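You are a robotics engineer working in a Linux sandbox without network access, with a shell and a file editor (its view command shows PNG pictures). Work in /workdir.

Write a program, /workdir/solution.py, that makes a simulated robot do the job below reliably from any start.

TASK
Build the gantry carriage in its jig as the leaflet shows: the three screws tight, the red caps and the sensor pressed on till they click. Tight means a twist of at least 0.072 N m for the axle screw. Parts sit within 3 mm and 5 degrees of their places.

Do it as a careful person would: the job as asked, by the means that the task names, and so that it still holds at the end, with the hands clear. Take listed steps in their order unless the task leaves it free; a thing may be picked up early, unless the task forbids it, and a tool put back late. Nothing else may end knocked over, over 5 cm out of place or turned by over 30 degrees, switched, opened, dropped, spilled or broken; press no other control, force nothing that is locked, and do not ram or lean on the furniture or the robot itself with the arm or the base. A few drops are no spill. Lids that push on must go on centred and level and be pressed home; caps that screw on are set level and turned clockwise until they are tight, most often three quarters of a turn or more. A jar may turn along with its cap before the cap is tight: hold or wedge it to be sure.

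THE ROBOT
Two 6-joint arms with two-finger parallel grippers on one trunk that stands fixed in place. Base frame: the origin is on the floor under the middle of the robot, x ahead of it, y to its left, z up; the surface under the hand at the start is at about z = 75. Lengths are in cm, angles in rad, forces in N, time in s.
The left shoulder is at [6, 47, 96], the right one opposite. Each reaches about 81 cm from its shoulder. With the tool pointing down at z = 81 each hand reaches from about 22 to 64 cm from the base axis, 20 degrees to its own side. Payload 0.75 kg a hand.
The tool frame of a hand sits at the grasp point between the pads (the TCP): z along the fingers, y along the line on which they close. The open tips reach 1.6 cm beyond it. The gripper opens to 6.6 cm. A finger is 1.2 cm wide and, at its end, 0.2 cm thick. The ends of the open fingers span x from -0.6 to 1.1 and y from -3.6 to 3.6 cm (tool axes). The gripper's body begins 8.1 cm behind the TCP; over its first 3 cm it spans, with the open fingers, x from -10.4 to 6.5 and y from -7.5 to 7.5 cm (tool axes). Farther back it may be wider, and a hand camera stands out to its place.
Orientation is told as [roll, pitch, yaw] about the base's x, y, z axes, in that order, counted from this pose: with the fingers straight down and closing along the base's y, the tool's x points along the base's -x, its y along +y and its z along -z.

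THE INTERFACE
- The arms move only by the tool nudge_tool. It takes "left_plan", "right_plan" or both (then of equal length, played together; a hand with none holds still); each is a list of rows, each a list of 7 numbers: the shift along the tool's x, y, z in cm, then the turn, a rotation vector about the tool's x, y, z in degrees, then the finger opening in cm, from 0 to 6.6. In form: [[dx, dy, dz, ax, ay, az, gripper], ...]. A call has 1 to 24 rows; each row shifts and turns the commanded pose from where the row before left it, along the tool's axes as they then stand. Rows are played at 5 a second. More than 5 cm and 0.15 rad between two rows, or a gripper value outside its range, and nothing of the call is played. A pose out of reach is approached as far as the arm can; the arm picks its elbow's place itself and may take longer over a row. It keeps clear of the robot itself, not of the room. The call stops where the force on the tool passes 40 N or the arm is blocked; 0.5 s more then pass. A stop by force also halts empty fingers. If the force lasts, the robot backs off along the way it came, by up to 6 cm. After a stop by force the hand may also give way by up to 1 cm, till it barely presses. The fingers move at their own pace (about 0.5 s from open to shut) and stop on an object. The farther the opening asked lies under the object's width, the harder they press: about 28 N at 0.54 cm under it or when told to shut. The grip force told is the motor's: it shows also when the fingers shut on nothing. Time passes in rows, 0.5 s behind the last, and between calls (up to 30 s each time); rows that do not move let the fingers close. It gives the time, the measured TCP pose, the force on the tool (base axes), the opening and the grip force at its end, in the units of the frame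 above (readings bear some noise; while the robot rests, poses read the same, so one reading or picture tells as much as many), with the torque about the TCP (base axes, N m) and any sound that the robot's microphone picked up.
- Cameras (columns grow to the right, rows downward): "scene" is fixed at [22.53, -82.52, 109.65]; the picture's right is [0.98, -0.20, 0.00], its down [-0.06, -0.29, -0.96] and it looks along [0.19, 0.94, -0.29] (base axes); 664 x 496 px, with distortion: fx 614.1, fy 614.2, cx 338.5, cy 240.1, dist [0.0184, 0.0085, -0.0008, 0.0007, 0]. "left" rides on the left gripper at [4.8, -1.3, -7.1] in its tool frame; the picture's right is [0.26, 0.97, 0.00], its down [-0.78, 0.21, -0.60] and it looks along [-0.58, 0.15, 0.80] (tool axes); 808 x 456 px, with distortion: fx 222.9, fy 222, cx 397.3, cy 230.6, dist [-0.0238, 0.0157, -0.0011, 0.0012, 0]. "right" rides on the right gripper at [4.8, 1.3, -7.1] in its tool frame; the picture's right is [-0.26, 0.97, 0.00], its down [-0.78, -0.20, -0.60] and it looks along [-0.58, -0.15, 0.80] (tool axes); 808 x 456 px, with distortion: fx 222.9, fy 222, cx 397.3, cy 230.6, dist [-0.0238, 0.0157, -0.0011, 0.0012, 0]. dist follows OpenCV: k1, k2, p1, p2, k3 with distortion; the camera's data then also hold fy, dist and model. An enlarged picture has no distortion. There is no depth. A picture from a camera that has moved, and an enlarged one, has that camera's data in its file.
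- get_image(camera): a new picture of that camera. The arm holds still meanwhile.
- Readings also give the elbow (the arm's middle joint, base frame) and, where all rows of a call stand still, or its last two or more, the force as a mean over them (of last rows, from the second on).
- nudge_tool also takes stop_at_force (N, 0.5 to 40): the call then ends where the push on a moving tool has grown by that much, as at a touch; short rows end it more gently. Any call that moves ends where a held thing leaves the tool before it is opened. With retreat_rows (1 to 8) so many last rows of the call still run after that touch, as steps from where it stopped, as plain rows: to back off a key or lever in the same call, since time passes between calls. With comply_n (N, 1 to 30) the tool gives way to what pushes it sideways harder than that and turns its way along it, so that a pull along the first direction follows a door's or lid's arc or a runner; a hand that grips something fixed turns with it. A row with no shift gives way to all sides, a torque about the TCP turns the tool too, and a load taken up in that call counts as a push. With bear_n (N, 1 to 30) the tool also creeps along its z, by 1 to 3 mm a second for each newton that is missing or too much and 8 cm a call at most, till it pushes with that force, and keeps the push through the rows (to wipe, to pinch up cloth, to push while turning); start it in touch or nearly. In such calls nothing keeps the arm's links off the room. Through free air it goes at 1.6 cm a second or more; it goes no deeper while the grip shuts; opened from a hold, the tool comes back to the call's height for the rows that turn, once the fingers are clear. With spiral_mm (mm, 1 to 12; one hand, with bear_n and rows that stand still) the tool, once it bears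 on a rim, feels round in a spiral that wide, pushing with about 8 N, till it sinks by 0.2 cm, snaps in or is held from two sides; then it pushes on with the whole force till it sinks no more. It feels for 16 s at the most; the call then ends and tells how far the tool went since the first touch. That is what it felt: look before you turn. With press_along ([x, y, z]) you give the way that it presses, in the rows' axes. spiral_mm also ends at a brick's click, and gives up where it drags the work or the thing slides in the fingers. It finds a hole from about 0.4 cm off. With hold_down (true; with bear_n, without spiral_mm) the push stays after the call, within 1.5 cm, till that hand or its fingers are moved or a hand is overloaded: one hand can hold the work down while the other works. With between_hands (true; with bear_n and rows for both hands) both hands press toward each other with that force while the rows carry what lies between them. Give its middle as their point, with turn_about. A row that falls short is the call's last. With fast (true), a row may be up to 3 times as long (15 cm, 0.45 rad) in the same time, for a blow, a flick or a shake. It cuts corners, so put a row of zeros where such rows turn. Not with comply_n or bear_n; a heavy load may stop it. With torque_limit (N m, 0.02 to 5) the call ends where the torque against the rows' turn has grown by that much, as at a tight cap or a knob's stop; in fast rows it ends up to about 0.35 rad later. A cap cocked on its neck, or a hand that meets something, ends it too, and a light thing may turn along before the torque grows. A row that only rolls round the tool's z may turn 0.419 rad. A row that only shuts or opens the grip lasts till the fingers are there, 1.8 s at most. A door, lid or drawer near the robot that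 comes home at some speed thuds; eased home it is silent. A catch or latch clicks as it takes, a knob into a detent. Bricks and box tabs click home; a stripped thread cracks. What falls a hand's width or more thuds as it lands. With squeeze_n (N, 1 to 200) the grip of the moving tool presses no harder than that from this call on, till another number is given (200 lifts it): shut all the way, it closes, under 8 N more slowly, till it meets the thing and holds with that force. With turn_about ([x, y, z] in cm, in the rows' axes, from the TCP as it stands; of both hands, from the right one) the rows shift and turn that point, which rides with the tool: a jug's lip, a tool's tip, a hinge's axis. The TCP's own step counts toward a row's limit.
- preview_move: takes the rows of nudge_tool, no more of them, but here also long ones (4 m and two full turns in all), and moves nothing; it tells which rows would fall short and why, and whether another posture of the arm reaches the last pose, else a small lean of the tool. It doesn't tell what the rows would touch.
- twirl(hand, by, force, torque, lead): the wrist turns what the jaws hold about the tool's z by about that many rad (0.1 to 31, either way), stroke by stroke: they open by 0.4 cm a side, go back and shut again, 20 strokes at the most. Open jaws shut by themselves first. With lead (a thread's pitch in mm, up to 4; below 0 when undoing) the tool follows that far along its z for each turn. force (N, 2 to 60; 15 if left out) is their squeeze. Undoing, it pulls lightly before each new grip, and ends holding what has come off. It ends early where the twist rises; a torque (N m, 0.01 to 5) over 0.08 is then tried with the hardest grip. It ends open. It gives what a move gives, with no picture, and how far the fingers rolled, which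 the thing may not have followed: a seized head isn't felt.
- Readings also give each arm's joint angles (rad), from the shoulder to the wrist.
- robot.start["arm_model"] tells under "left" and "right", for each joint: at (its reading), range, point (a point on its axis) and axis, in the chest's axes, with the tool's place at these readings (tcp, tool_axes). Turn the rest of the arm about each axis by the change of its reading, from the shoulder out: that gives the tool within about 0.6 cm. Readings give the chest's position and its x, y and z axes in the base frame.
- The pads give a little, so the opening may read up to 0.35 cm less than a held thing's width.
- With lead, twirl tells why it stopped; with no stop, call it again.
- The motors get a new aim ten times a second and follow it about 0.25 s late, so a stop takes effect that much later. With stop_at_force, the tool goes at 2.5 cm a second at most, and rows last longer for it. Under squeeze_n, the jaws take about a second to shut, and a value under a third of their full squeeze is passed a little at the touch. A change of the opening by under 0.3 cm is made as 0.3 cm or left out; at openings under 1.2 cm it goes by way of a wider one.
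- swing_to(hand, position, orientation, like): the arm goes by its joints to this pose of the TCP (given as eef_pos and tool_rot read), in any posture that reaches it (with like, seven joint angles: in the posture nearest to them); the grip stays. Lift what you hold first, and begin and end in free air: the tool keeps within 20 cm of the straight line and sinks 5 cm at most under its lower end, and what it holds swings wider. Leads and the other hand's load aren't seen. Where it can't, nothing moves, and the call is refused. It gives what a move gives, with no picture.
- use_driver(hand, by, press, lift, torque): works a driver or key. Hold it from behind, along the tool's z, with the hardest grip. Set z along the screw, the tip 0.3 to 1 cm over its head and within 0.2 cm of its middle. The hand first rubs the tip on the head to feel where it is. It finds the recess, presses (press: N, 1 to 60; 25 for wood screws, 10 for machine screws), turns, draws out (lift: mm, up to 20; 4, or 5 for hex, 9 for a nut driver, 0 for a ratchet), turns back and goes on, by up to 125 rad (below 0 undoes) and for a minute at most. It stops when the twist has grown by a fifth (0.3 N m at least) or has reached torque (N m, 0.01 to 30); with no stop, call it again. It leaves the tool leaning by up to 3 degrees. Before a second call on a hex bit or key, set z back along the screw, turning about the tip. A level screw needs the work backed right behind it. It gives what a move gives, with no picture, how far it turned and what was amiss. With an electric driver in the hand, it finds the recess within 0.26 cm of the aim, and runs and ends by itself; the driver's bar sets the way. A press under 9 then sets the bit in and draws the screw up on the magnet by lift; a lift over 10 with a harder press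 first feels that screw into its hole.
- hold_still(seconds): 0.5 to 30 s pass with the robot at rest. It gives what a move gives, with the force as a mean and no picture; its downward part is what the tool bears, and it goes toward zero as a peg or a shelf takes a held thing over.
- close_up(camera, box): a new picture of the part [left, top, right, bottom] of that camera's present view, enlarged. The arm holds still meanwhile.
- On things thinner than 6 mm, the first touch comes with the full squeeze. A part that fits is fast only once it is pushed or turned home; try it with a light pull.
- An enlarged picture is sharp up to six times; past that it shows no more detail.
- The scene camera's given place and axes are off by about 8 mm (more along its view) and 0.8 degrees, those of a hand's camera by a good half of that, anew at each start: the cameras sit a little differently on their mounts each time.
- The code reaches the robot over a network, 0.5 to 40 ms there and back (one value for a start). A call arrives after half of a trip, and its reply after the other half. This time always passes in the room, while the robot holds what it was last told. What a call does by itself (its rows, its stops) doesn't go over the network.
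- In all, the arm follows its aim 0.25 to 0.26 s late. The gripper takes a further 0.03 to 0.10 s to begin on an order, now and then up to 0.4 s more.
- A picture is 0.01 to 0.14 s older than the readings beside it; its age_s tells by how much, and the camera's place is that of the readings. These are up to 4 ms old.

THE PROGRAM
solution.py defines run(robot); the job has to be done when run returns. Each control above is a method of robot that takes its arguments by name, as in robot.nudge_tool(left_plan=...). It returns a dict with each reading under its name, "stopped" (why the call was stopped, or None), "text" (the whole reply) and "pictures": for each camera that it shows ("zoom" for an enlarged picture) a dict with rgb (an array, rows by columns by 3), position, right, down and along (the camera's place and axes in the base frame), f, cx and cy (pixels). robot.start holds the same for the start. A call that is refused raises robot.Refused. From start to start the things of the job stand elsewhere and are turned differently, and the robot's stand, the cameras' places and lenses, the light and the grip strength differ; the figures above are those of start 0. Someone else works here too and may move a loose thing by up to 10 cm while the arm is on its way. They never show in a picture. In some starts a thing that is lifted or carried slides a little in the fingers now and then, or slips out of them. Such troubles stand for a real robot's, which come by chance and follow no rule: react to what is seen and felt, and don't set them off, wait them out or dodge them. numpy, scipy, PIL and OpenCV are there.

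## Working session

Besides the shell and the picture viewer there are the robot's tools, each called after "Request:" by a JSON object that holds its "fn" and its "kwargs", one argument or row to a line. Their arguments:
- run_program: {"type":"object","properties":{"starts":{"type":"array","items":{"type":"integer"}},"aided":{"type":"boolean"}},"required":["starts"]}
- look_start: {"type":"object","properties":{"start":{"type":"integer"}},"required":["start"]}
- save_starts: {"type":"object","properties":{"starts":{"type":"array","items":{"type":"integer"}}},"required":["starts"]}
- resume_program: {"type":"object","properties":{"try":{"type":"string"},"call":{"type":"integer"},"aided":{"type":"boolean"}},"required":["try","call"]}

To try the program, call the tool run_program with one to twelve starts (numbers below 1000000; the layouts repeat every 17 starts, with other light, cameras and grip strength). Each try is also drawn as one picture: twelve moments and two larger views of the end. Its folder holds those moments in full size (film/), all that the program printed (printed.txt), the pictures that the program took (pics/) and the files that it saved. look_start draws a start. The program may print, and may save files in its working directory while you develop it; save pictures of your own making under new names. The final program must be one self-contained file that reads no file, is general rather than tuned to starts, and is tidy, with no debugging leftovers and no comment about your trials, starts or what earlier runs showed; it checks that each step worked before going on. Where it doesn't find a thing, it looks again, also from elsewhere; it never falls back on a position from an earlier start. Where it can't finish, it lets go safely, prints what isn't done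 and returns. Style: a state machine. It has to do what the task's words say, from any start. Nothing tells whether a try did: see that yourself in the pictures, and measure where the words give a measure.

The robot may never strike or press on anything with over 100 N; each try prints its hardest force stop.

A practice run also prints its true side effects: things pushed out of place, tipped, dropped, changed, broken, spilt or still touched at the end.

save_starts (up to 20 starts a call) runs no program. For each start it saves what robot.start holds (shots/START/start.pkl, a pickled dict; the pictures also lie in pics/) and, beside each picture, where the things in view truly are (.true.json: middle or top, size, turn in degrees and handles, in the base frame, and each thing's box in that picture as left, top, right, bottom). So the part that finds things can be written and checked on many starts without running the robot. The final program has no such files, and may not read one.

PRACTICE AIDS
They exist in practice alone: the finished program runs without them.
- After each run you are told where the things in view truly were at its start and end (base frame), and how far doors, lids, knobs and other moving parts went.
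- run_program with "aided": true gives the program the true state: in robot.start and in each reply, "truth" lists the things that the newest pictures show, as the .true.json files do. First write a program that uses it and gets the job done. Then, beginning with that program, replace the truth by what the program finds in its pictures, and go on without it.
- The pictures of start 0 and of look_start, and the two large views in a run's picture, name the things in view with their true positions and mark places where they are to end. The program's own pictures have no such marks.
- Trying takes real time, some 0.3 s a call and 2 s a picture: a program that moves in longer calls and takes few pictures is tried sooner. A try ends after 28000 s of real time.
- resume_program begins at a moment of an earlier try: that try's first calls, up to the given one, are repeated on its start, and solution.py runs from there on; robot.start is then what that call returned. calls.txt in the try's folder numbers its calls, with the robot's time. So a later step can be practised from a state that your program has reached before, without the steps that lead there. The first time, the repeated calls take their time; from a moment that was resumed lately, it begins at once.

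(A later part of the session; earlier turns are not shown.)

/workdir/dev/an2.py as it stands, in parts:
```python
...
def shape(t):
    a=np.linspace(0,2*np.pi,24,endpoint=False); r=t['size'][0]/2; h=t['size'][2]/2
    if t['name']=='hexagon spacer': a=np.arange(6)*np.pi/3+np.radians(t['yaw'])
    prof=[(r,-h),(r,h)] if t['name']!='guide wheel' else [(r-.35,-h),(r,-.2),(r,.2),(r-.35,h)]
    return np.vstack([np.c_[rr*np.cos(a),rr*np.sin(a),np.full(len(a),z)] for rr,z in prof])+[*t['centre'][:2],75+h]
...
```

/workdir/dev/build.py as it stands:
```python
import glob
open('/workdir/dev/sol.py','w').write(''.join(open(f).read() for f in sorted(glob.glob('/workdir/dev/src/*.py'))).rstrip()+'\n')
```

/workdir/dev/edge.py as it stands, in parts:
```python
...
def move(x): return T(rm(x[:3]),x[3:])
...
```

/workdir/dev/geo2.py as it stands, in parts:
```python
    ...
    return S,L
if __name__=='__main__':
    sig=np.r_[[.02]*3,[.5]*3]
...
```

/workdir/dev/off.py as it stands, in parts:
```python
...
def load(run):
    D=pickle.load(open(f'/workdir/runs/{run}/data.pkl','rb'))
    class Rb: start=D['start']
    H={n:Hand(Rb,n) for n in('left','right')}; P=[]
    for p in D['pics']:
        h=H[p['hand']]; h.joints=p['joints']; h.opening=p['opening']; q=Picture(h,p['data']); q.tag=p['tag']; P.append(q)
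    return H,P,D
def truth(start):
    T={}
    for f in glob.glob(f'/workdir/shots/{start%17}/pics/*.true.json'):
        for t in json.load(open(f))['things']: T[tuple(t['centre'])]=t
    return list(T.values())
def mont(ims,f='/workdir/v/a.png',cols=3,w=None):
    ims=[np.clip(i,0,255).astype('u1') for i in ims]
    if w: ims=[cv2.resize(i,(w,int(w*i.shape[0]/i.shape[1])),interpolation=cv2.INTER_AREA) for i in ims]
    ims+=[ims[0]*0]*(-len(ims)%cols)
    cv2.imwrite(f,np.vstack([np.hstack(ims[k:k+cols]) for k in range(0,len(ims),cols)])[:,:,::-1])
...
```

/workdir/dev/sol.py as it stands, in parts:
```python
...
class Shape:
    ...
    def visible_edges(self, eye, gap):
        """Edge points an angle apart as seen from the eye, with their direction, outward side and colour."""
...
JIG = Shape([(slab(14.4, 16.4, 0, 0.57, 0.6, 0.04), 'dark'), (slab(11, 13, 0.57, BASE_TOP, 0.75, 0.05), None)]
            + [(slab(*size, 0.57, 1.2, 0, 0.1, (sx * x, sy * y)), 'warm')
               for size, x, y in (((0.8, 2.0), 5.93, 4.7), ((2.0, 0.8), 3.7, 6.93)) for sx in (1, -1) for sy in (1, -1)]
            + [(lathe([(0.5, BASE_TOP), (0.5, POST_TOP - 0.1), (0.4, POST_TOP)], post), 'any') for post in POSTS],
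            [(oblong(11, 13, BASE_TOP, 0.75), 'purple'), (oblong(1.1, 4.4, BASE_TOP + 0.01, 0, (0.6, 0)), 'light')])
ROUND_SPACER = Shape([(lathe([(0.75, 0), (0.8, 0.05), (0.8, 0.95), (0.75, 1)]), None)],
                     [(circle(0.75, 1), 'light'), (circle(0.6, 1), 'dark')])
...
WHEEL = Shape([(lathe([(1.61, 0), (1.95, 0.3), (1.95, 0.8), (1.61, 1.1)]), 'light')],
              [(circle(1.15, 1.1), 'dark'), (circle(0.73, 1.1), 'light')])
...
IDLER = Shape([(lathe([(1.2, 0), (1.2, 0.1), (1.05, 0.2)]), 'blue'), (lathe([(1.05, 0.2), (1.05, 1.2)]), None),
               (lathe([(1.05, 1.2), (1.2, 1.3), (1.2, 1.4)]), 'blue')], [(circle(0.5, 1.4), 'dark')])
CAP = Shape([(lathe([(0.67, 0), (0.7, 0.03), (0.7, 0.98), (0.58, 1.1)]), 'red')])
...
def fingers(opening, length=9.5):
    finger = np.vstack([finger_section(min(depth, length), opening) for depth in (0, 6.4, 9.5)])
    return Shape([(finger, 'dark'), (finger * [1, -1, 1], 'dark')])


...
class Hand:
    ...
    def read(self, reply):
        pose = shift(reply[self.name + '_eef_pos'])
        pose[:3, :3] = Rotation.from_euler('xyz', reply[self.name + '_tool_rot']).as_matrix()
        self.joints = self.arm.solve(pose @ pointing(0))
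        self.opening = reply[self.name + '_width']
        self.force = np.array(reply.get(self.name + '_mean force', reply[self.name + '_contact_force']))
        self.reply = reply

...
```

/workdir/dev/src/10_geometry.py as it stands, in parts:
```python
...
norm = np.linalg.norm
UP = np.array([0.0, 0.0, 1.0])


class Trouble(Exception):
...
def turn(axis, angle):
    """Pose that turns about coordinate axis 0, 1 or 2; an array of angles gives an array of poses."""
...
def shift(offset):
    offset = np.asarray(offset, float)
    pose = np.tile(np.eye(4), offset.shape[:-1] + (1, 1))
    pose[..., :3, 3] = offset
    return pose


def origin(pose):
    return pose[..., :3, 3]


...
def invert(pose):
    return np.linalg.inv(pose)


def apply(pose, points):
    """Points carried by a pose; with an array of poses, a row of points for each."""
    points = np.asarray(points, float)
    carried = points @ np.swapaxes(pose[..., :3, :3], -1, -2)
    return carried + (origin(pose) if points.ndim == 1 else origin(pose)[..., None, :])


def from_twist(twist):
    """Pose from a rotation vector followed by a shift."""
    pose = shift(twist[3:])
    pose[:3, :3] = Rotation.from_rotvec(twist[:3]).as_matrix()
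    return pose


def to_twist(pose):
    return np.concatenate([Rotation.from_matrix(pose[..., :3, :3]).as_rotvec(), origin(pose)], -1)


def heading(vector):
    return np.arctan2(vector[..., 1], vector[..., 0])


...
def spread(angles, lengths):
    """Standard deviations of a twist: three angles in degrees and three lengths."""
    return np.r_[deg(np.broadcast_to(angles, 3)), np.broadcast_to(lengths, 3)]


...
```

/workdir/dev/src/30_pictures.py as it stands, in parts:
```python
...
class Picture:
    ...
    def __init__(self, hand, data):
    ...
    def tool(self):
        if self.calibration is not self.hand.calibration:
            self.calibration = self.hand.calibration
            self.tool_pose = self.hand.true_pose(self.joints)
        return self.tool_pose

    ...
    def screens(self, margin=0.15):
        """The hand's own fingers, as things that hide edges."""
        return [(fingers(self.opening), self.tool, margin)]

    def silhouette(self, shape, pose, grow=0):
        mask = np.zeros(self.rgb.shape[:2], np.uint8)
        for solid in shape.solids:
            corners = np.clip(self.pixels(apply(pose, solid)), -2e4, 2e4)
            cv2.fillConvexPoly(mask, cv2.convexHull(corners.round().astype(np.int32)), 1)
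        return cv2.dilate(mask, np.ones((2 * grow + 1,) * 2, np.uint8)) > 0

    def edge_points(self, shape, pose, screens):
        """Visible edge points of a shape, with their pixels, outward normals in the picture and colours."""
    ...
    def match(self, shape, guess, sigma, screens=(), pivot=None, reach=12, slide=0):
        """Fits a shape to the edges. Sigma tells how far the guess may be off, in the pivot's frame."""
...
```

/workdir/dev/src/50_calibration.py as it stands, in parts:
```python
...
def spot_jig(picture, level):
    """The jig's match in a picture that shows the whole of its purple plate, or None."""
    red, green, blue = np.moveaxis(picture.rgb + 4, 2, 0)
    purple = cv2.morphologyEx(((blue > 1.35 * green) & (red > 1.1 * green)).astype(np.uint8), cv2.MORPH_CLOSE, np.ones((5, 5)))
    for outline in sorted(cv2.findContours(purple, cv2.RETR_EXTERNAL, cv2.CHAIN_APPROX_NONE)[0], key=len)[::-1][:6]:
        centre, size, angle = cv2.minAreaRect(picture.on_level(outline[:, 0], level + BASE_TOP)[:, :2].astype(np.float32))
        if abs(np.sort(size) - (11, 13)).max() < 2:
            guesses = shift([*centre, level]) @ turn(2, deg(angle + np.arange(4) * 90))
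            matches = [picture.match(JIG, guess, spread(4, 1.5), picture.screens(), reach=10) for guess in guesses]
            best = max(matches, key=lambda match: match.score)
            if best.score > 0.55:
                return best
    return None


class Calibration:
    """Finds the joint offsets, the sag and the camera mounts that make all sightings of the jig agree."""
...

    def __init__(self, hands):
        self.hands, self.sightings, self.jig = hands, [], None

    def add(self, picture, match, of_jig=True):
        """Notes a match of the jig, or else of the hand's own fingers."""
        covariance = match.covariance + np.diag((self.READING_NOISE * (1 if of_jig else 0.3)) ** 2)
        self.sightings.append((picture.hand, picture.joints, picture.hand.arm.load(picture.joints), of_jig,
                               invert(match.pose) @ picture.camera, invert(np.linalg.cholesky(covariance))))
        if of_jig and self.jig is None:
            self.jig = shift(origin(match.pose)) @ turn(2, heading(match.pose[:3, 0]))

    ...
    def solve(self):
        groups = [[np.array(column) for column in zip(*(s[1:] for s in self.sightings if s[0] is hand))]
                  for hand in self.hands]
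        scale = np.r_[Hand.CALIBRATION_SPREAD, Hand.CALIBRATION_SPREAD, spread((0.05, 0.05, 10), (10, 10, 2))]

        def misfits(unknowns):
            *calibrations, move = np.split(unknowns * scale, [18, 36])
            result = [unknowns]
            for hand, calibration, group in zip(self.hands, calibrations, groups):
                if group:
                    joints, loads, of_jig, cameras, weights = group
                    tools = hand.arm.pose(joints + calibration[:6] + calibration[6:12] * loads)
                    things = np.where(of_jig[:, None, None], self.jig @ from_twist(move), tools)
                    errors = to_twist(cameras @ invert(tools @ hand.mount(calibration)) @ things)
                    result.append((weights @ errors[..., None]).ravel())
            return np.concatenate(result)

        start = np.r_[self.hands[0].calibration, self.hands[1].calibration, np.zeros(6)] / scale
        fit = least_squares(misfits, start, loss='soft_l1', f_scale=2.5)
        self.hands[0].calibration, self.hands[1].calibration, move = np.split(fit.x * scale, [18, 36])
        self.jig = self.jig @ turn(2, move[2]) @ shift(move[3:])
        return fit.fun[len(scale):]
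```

View /workdir/v/a.png

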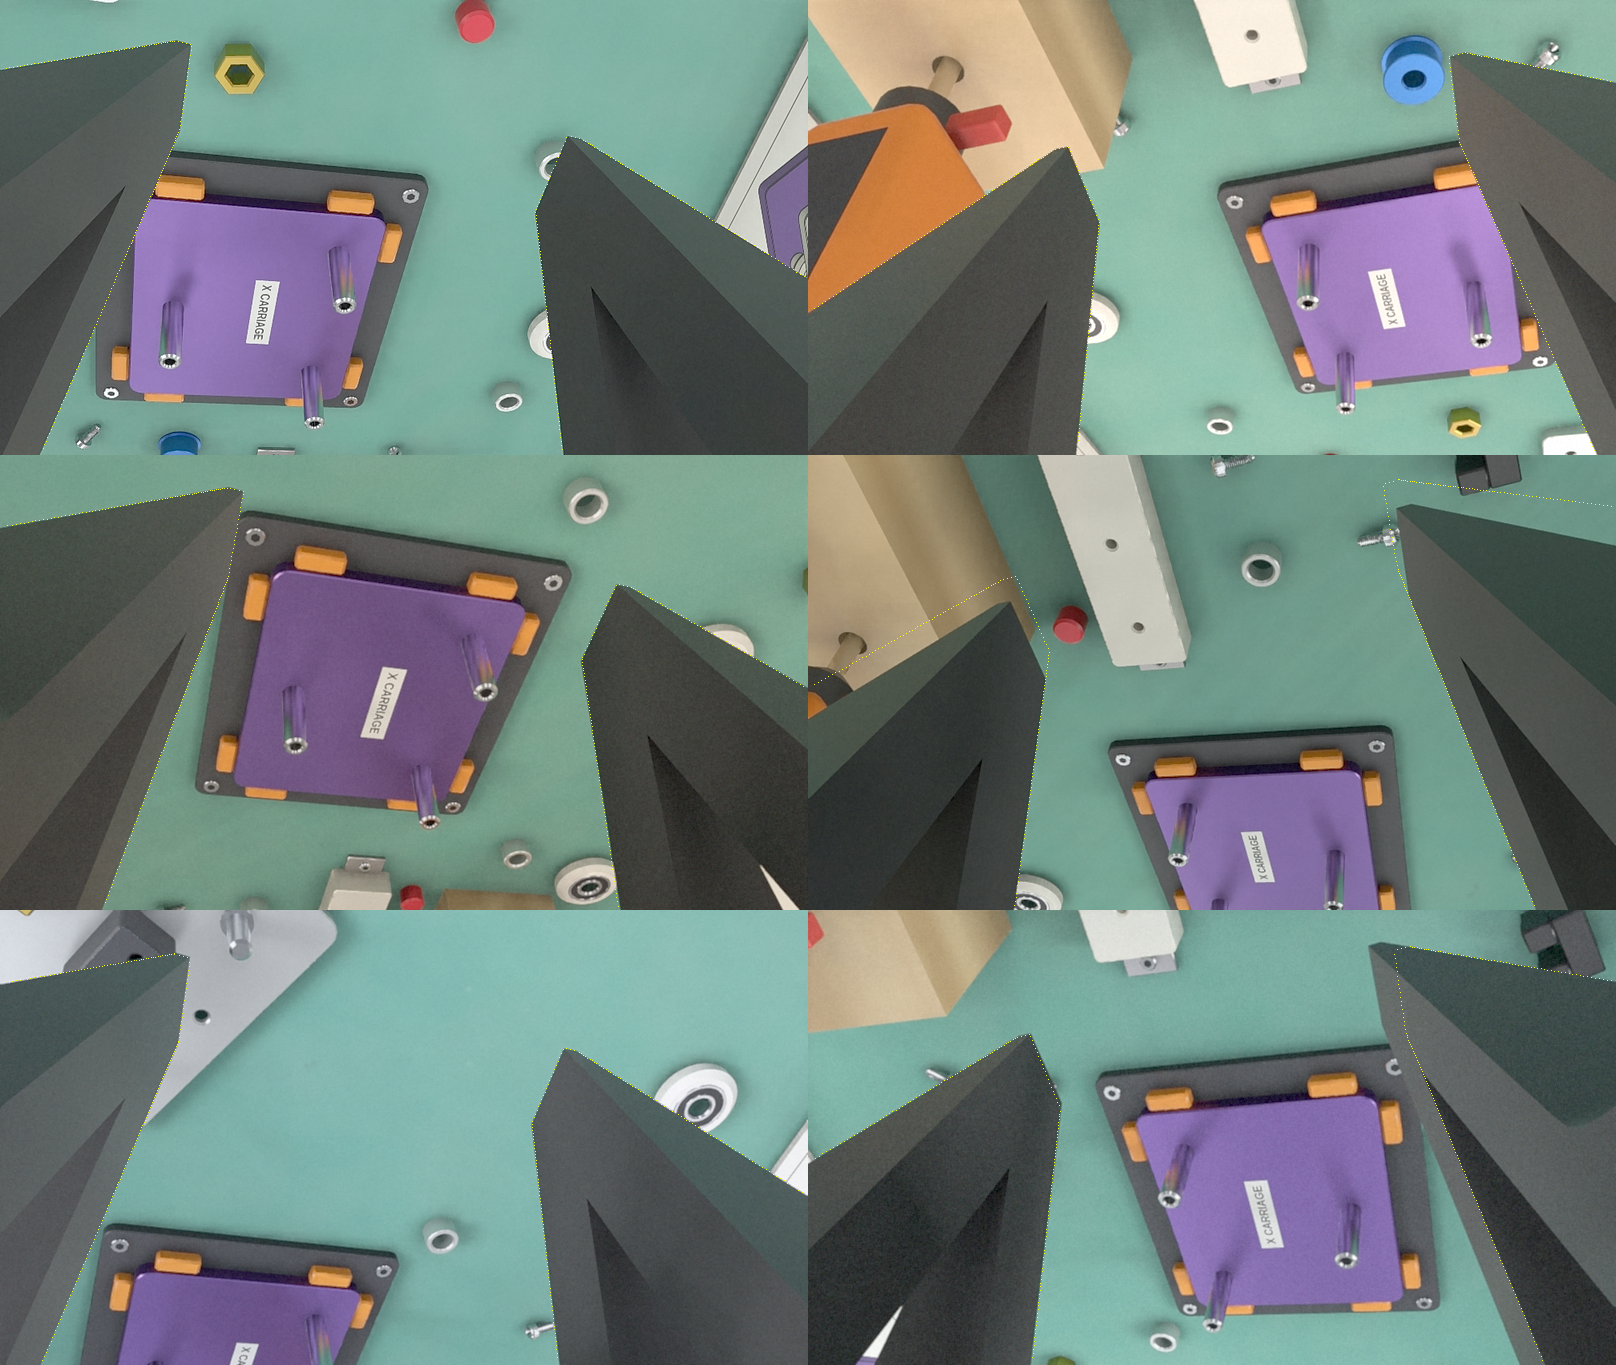

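```bash
cd /workdir; python3 - <<'E'
p='/workdir/dev/src/30_pictures.py'; s=open(p).read()
s=s.rstrip()+'''

    def best_match(self, shape, guesses, sigma, **options):
        return max((self.match(shape, guess, sigma, **options) for guess in guesses), key=lambda match: match.score)


'''
open(p,'w').write(s)
p='/workdir/dev/src/50_calibration.py'; s=open(p).read()
s=s.replace('''            matches = [picture.match(JIG, guess, spread(4, 1.5), picture.screens(), reach=10) for guess in guesses]
            best = max(matches, key=lambda match: match.score)
            if best.score > 0.55:
                return best
''','''            match = picture.best_match(JIG, guesses, spread(4, 1.5), screens=picture.screens(), reach=10)
            if match.score > 0.7:
                return match
''')
s=s.replace("def __init__(self, hands):\n        self.hands, self.sightings, self.jig = hands, [], None","def __init__(self, hands):\n        self.hands, self.sightings, self.jig = hands, [], None")
s=s.replace("self.jig = shift(origin(match.pose)) @ turn","self.jig = shift([*origin(match.pose)[:2], BENCH_TOP]) @ turn")
s=s.replace("(10, 10, 2))]","(10, 10, 0.15))]")
s=s.replace("self.jig @ from_twist(move), tools","self.first_jig @ from_twist(move), tools")
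s=s.replace("self.jig = shift([*origin","self.jig = self.first_jig = shift([*origin")
s=s.replace("self.jig = self.jig @ turn(2, move[2]) @ shift(move[3:])","self.jig = self.first_jig @ shift(move[3:]) @ turn(2, move[2])")
s=s.replace("self.hands, self.sightings, self.jig = hands, [], None","self.hands, self.sightings = hands, []\n        self.jig = self.first_jig = None")
open(p,'w').write(s)
p='/workdir/dev/src/10_geometry.py'; s=open(p).read()
s=s.replace("UP = np.array([0.0, 0.0, 1.0])\n","UP = np.array([0.0, 0.0, 1.0])\nBENCH_TOP = 75.0\n")
open(p,'w').write(s)
E
cat > dev/t1.py <<'E'
from off import *
SH={'round spacer':ROUND_SPACER,'guide wheel':WHEEL,'belt idler':IDLER,'idler cap':CAP}
def calib(run,verbose=True):
    H,P,D=load(run); C=Calibration(list(H.values())); ims=[]
    for p in P:
        if p.tag=='jig':
            m=spot_jig(p,75)
            if m: C.add(p,m)
        if p.tag=='fingers':
            m=p.best_match(fingers(p.opening),p.tool@shift(np.outer((-.5,0,.5),UP)),spread(.7,.4),slide=60,reach=20)
            if verbose: print('fingers',round(m.score,2),to_twist(invert(p.tool)@m.pose)*[57,57,57,1,1,1],np.sqrt(np.diag(m.covariance))*[57,57,57,1,1,1]); 
            if m.score>.7: C.add(p,m,False)
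    r=C.solve()
    for p in P:
        if p.tag=='wide':
            if len(p.edge_points(JIG,C.jig,p.screens(.5))[0])<.7*len(JIG.visible_edges(apply(invert(C.jig),origin(p.camera)),4/p.focal[0])[0]): continue
            m=p.match(JIG,C.jig,spread(1,.7),p.screens(.5),reach=4,slide=6)
            if m.score>.7: C.add(p,m)
    t=time.time(); r=C.solve()
    if verbose:
        print(len(C.sightings),r.reshape(-1,6).std(0),origin(C.jig),np.degrees(heading(C.jig[:3,0])))
        for h in H.values(): print(np.degrees(h.calibration[:6]),h.calibration[6:12]*1e3,np.degrees(h.calibration[12:15]),h.calibration[15:])
        E={n:[] for n in H}
        for p in P:
            if p.tag in('wide','jig'):
                for t in truth(int(run.split('start')[1])):
                    if t['name'] in SH and norm(origin(p.camera)-t['centre'])<42:
                        G=shift([*t['centre'][:2],75]); m=p.match(SH[t['name']],G,spread(.01,(1,1,.001)),p.screens(.5),reach=3,slide=int(p.focal[0]/40))
                        if m.score>.8: E[p.hand.name].append(origin(m.pose)-origin(G))
        for n in E: print(n,len(E[n]),'mean',np.mean(E[n],0),'std',np.std(E[n],0))
    return H,P,D,C
if __name__=='__main__':
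    for run in sys.argv[1:]: calib(run)
E
python3 dev/build.py; python3 dev/t1.py 014_start0 014_start20 014_start33 014_start23
```

```text
fingers 0.86 [-0.35 -0.59 -0.14 -0.12 -0.23 -0.19] [0.07 0.08 0.06 0.   0.   0.01]
fingers 0.89 [ 0.12 -0.02  0.23 -0.25  0.43 -0.33] [0.08 0.08 0.07 0.   0.   0.01]
20 [0.82 1.13 0.32 0.43 0.6  0.42] [39.27  0.7  75.2 ] -0.30446737858633816
[ 0.2  -0.91  0.71  0.77 -0.78 -1.31] [-0.    0.29 -0.06  0.77 -1.14 -0.  ] [ 0.51 -0.07  0.01] [ 0.27 -0.08  0.13]
[-1.18 -1.45  0.82  3.42  0.2   1.42] [ 0.    0.83  0.76 -0.08 -0.2  -0.  ] [-0.16  0.36 -0.11] [-0.53 -0.32  0.19]
left 28 mean [-0.16 -0.18 -0.  ] std [0.1  0.12 0.  ]
right 16 mean [-0.28 -0.05 -0.  ] std [0.09 0.08 0.  ]
fingers 0.91 [-0.2  -0.34 -0.06  0.07  0.25 -0.17] [0.08 0.09 0.06 0.   0.   0.01]
fingers 0.97 [ 0.76 -0.12  0.5  -0.01 -0.08 -0.48] [0.07 0.09 0.06 0.   0.   0.01]
21 [1.74 1.   0.26 0.89 0.67 0.55] [44.21  5.91 75.01] 0.2133678759747018
[-0.55 -0.7   0.73  1.62  0.41 -0.84] [ 0.    0.5  -0.56  1.63 -2.75  0.  ] [0.29 0.5  0.09] [-0.33 -0.06  0.19]
[-0.14 -0.49  0.52  1.1  -0.91 -2.65] [0.   0.5  0.97 0.83 0.41 0.  ] [0.18 0.54 0.01] [-0.   -0.27  0.39]
left 15 mean [-0.35  0.07 -0.  ] std [0.07 0.11 0.  ]
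right 12 mean [-0.27  0.12 -0.  ] std [0.08 0.06 0.  ]
fingers 0.87 [-0.79 -0.1   0.15  0.28  0.3   0.28] [0.07 0.11 0.06 0.   0.   0.01]
fingers 0.96 [ 0.01 -0.22  0.4   0.51  0.28 -0.12] [0.08 0.1  0.16 0.   0.   0.01]
19 [1.59 1.4  0.31 0.76 0.64 0.4 ] [44.62  5.66 75.07] 0.25252900173496945
[-0.18 -0.26  0.28  1.01 -0.81 -0.37] [-0.   -0.19 -0.7  -1.31 -2.56 -0.  ] [-0.12 -0.05 -0.57] [-0.34  0.31 -0.07]
[ 1.41 -0.15  0.07 -3.42 -1.65 -5.09] [ 0.    0.54  0.19 -0.16 -2.07  0.  ] [-0.18 -0.01 -0.19] [-0.13  0.37  0.45]
left 26 mean [ 0.08 -0.21 -0.  ] std [0.11 0.1  0.  ]
right 9 mean [ 0.14 -0.17 -0.  ] std [0.09 0.08 0.  ]
fingers 0.93 [-0.18 -0.5  -0.   -0.18 -0.24 -0.15] [0.07 0.09 0.07 0.   0.   0.01]
fingers 0.82 [ 1.47 -0.17  1.36 -0.14 -0.01  0.15] [0.08 0.09 0.06 0.   0.   0.01]
21 [1.71 1.95 0.79 0.75 2.11 0.92] [44.37 -3.82 74.76] 0.24529774967547924
[ 1.22  1.49 -0.81 -5.39  1.27  6.85] [-0.   -0.14 -0.35 -0.69  0.51 -0.  ] [ 0.17  0.28 -0.06] [ 0.24 -0.14  0.07]
[ 1.54  0.24 -0.33 -3.48 -0.11  1.99] [ 0.   -0.69  0.64 10.4   0.51 -0.  ] [ 0.64  1.51 -0.33] [-0.24  0.06 -0.2 ]
left 18 mean [-0.39  0.49 -0.  ] std [0.15 0.22 0.  ]
right 13 mean [-0.14  0.3  -0.  ] std [0.17 0.22 0.  ]
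```

```bash
cd /workdir; cat > dev/t3.py <<'E'
from off import *
from t1 import calib
def matness(p):
    logs=np.log(p.rgb+6); tint=logs[...,[0,2]]-logs[...,[1]]
    green=(tint[...,0]<-.25)&(tint[...,1]<0)
    mat=np.median(tint[green],0); br=np.median(p.rgb[...,1][green])
    return norm(tint-mat,axis=2),p.rgb[...,1]/br,mat,br
ims=[]
for run,ks in (('014_start0',(2,13)),('014_start33',(3,16)),('014_start23',(9,14))):
    H,P,D,C=calib(run,False); W=[p for p in P if p.tag=='wide']
    for k in ks:
        p=W[k]; d,b,mat,br=matness(p); print(mat,br)
        im=p.data['rgb'].copy(); off=(d>.2)|(b<.35)
        im[off]=im[off]*.5+np.array([255,0,255])*.5
        f=p.silhouette(fingers(p.opening),p.tool,4)
        cv2.drawContours(im,cv2.findContours(f.astype('u1'),cv2.RETR_LIST,cv2.CHAIN_APPROX_NONE)[0],-1,(255,255,0))
        ims.append(im)
mont(ims,cols=2)
E
python3 dev/t3.py
```

```text
[-0.52 -0.13] 133.7662
[-0.44 -0.16] 147.274
[-0.42 -0.25] 133.04787
[-0.45 -0.26] 126.24437
[-0.53 -0.07] 151.36797
[-0.54 -0.11] 112.90688
```

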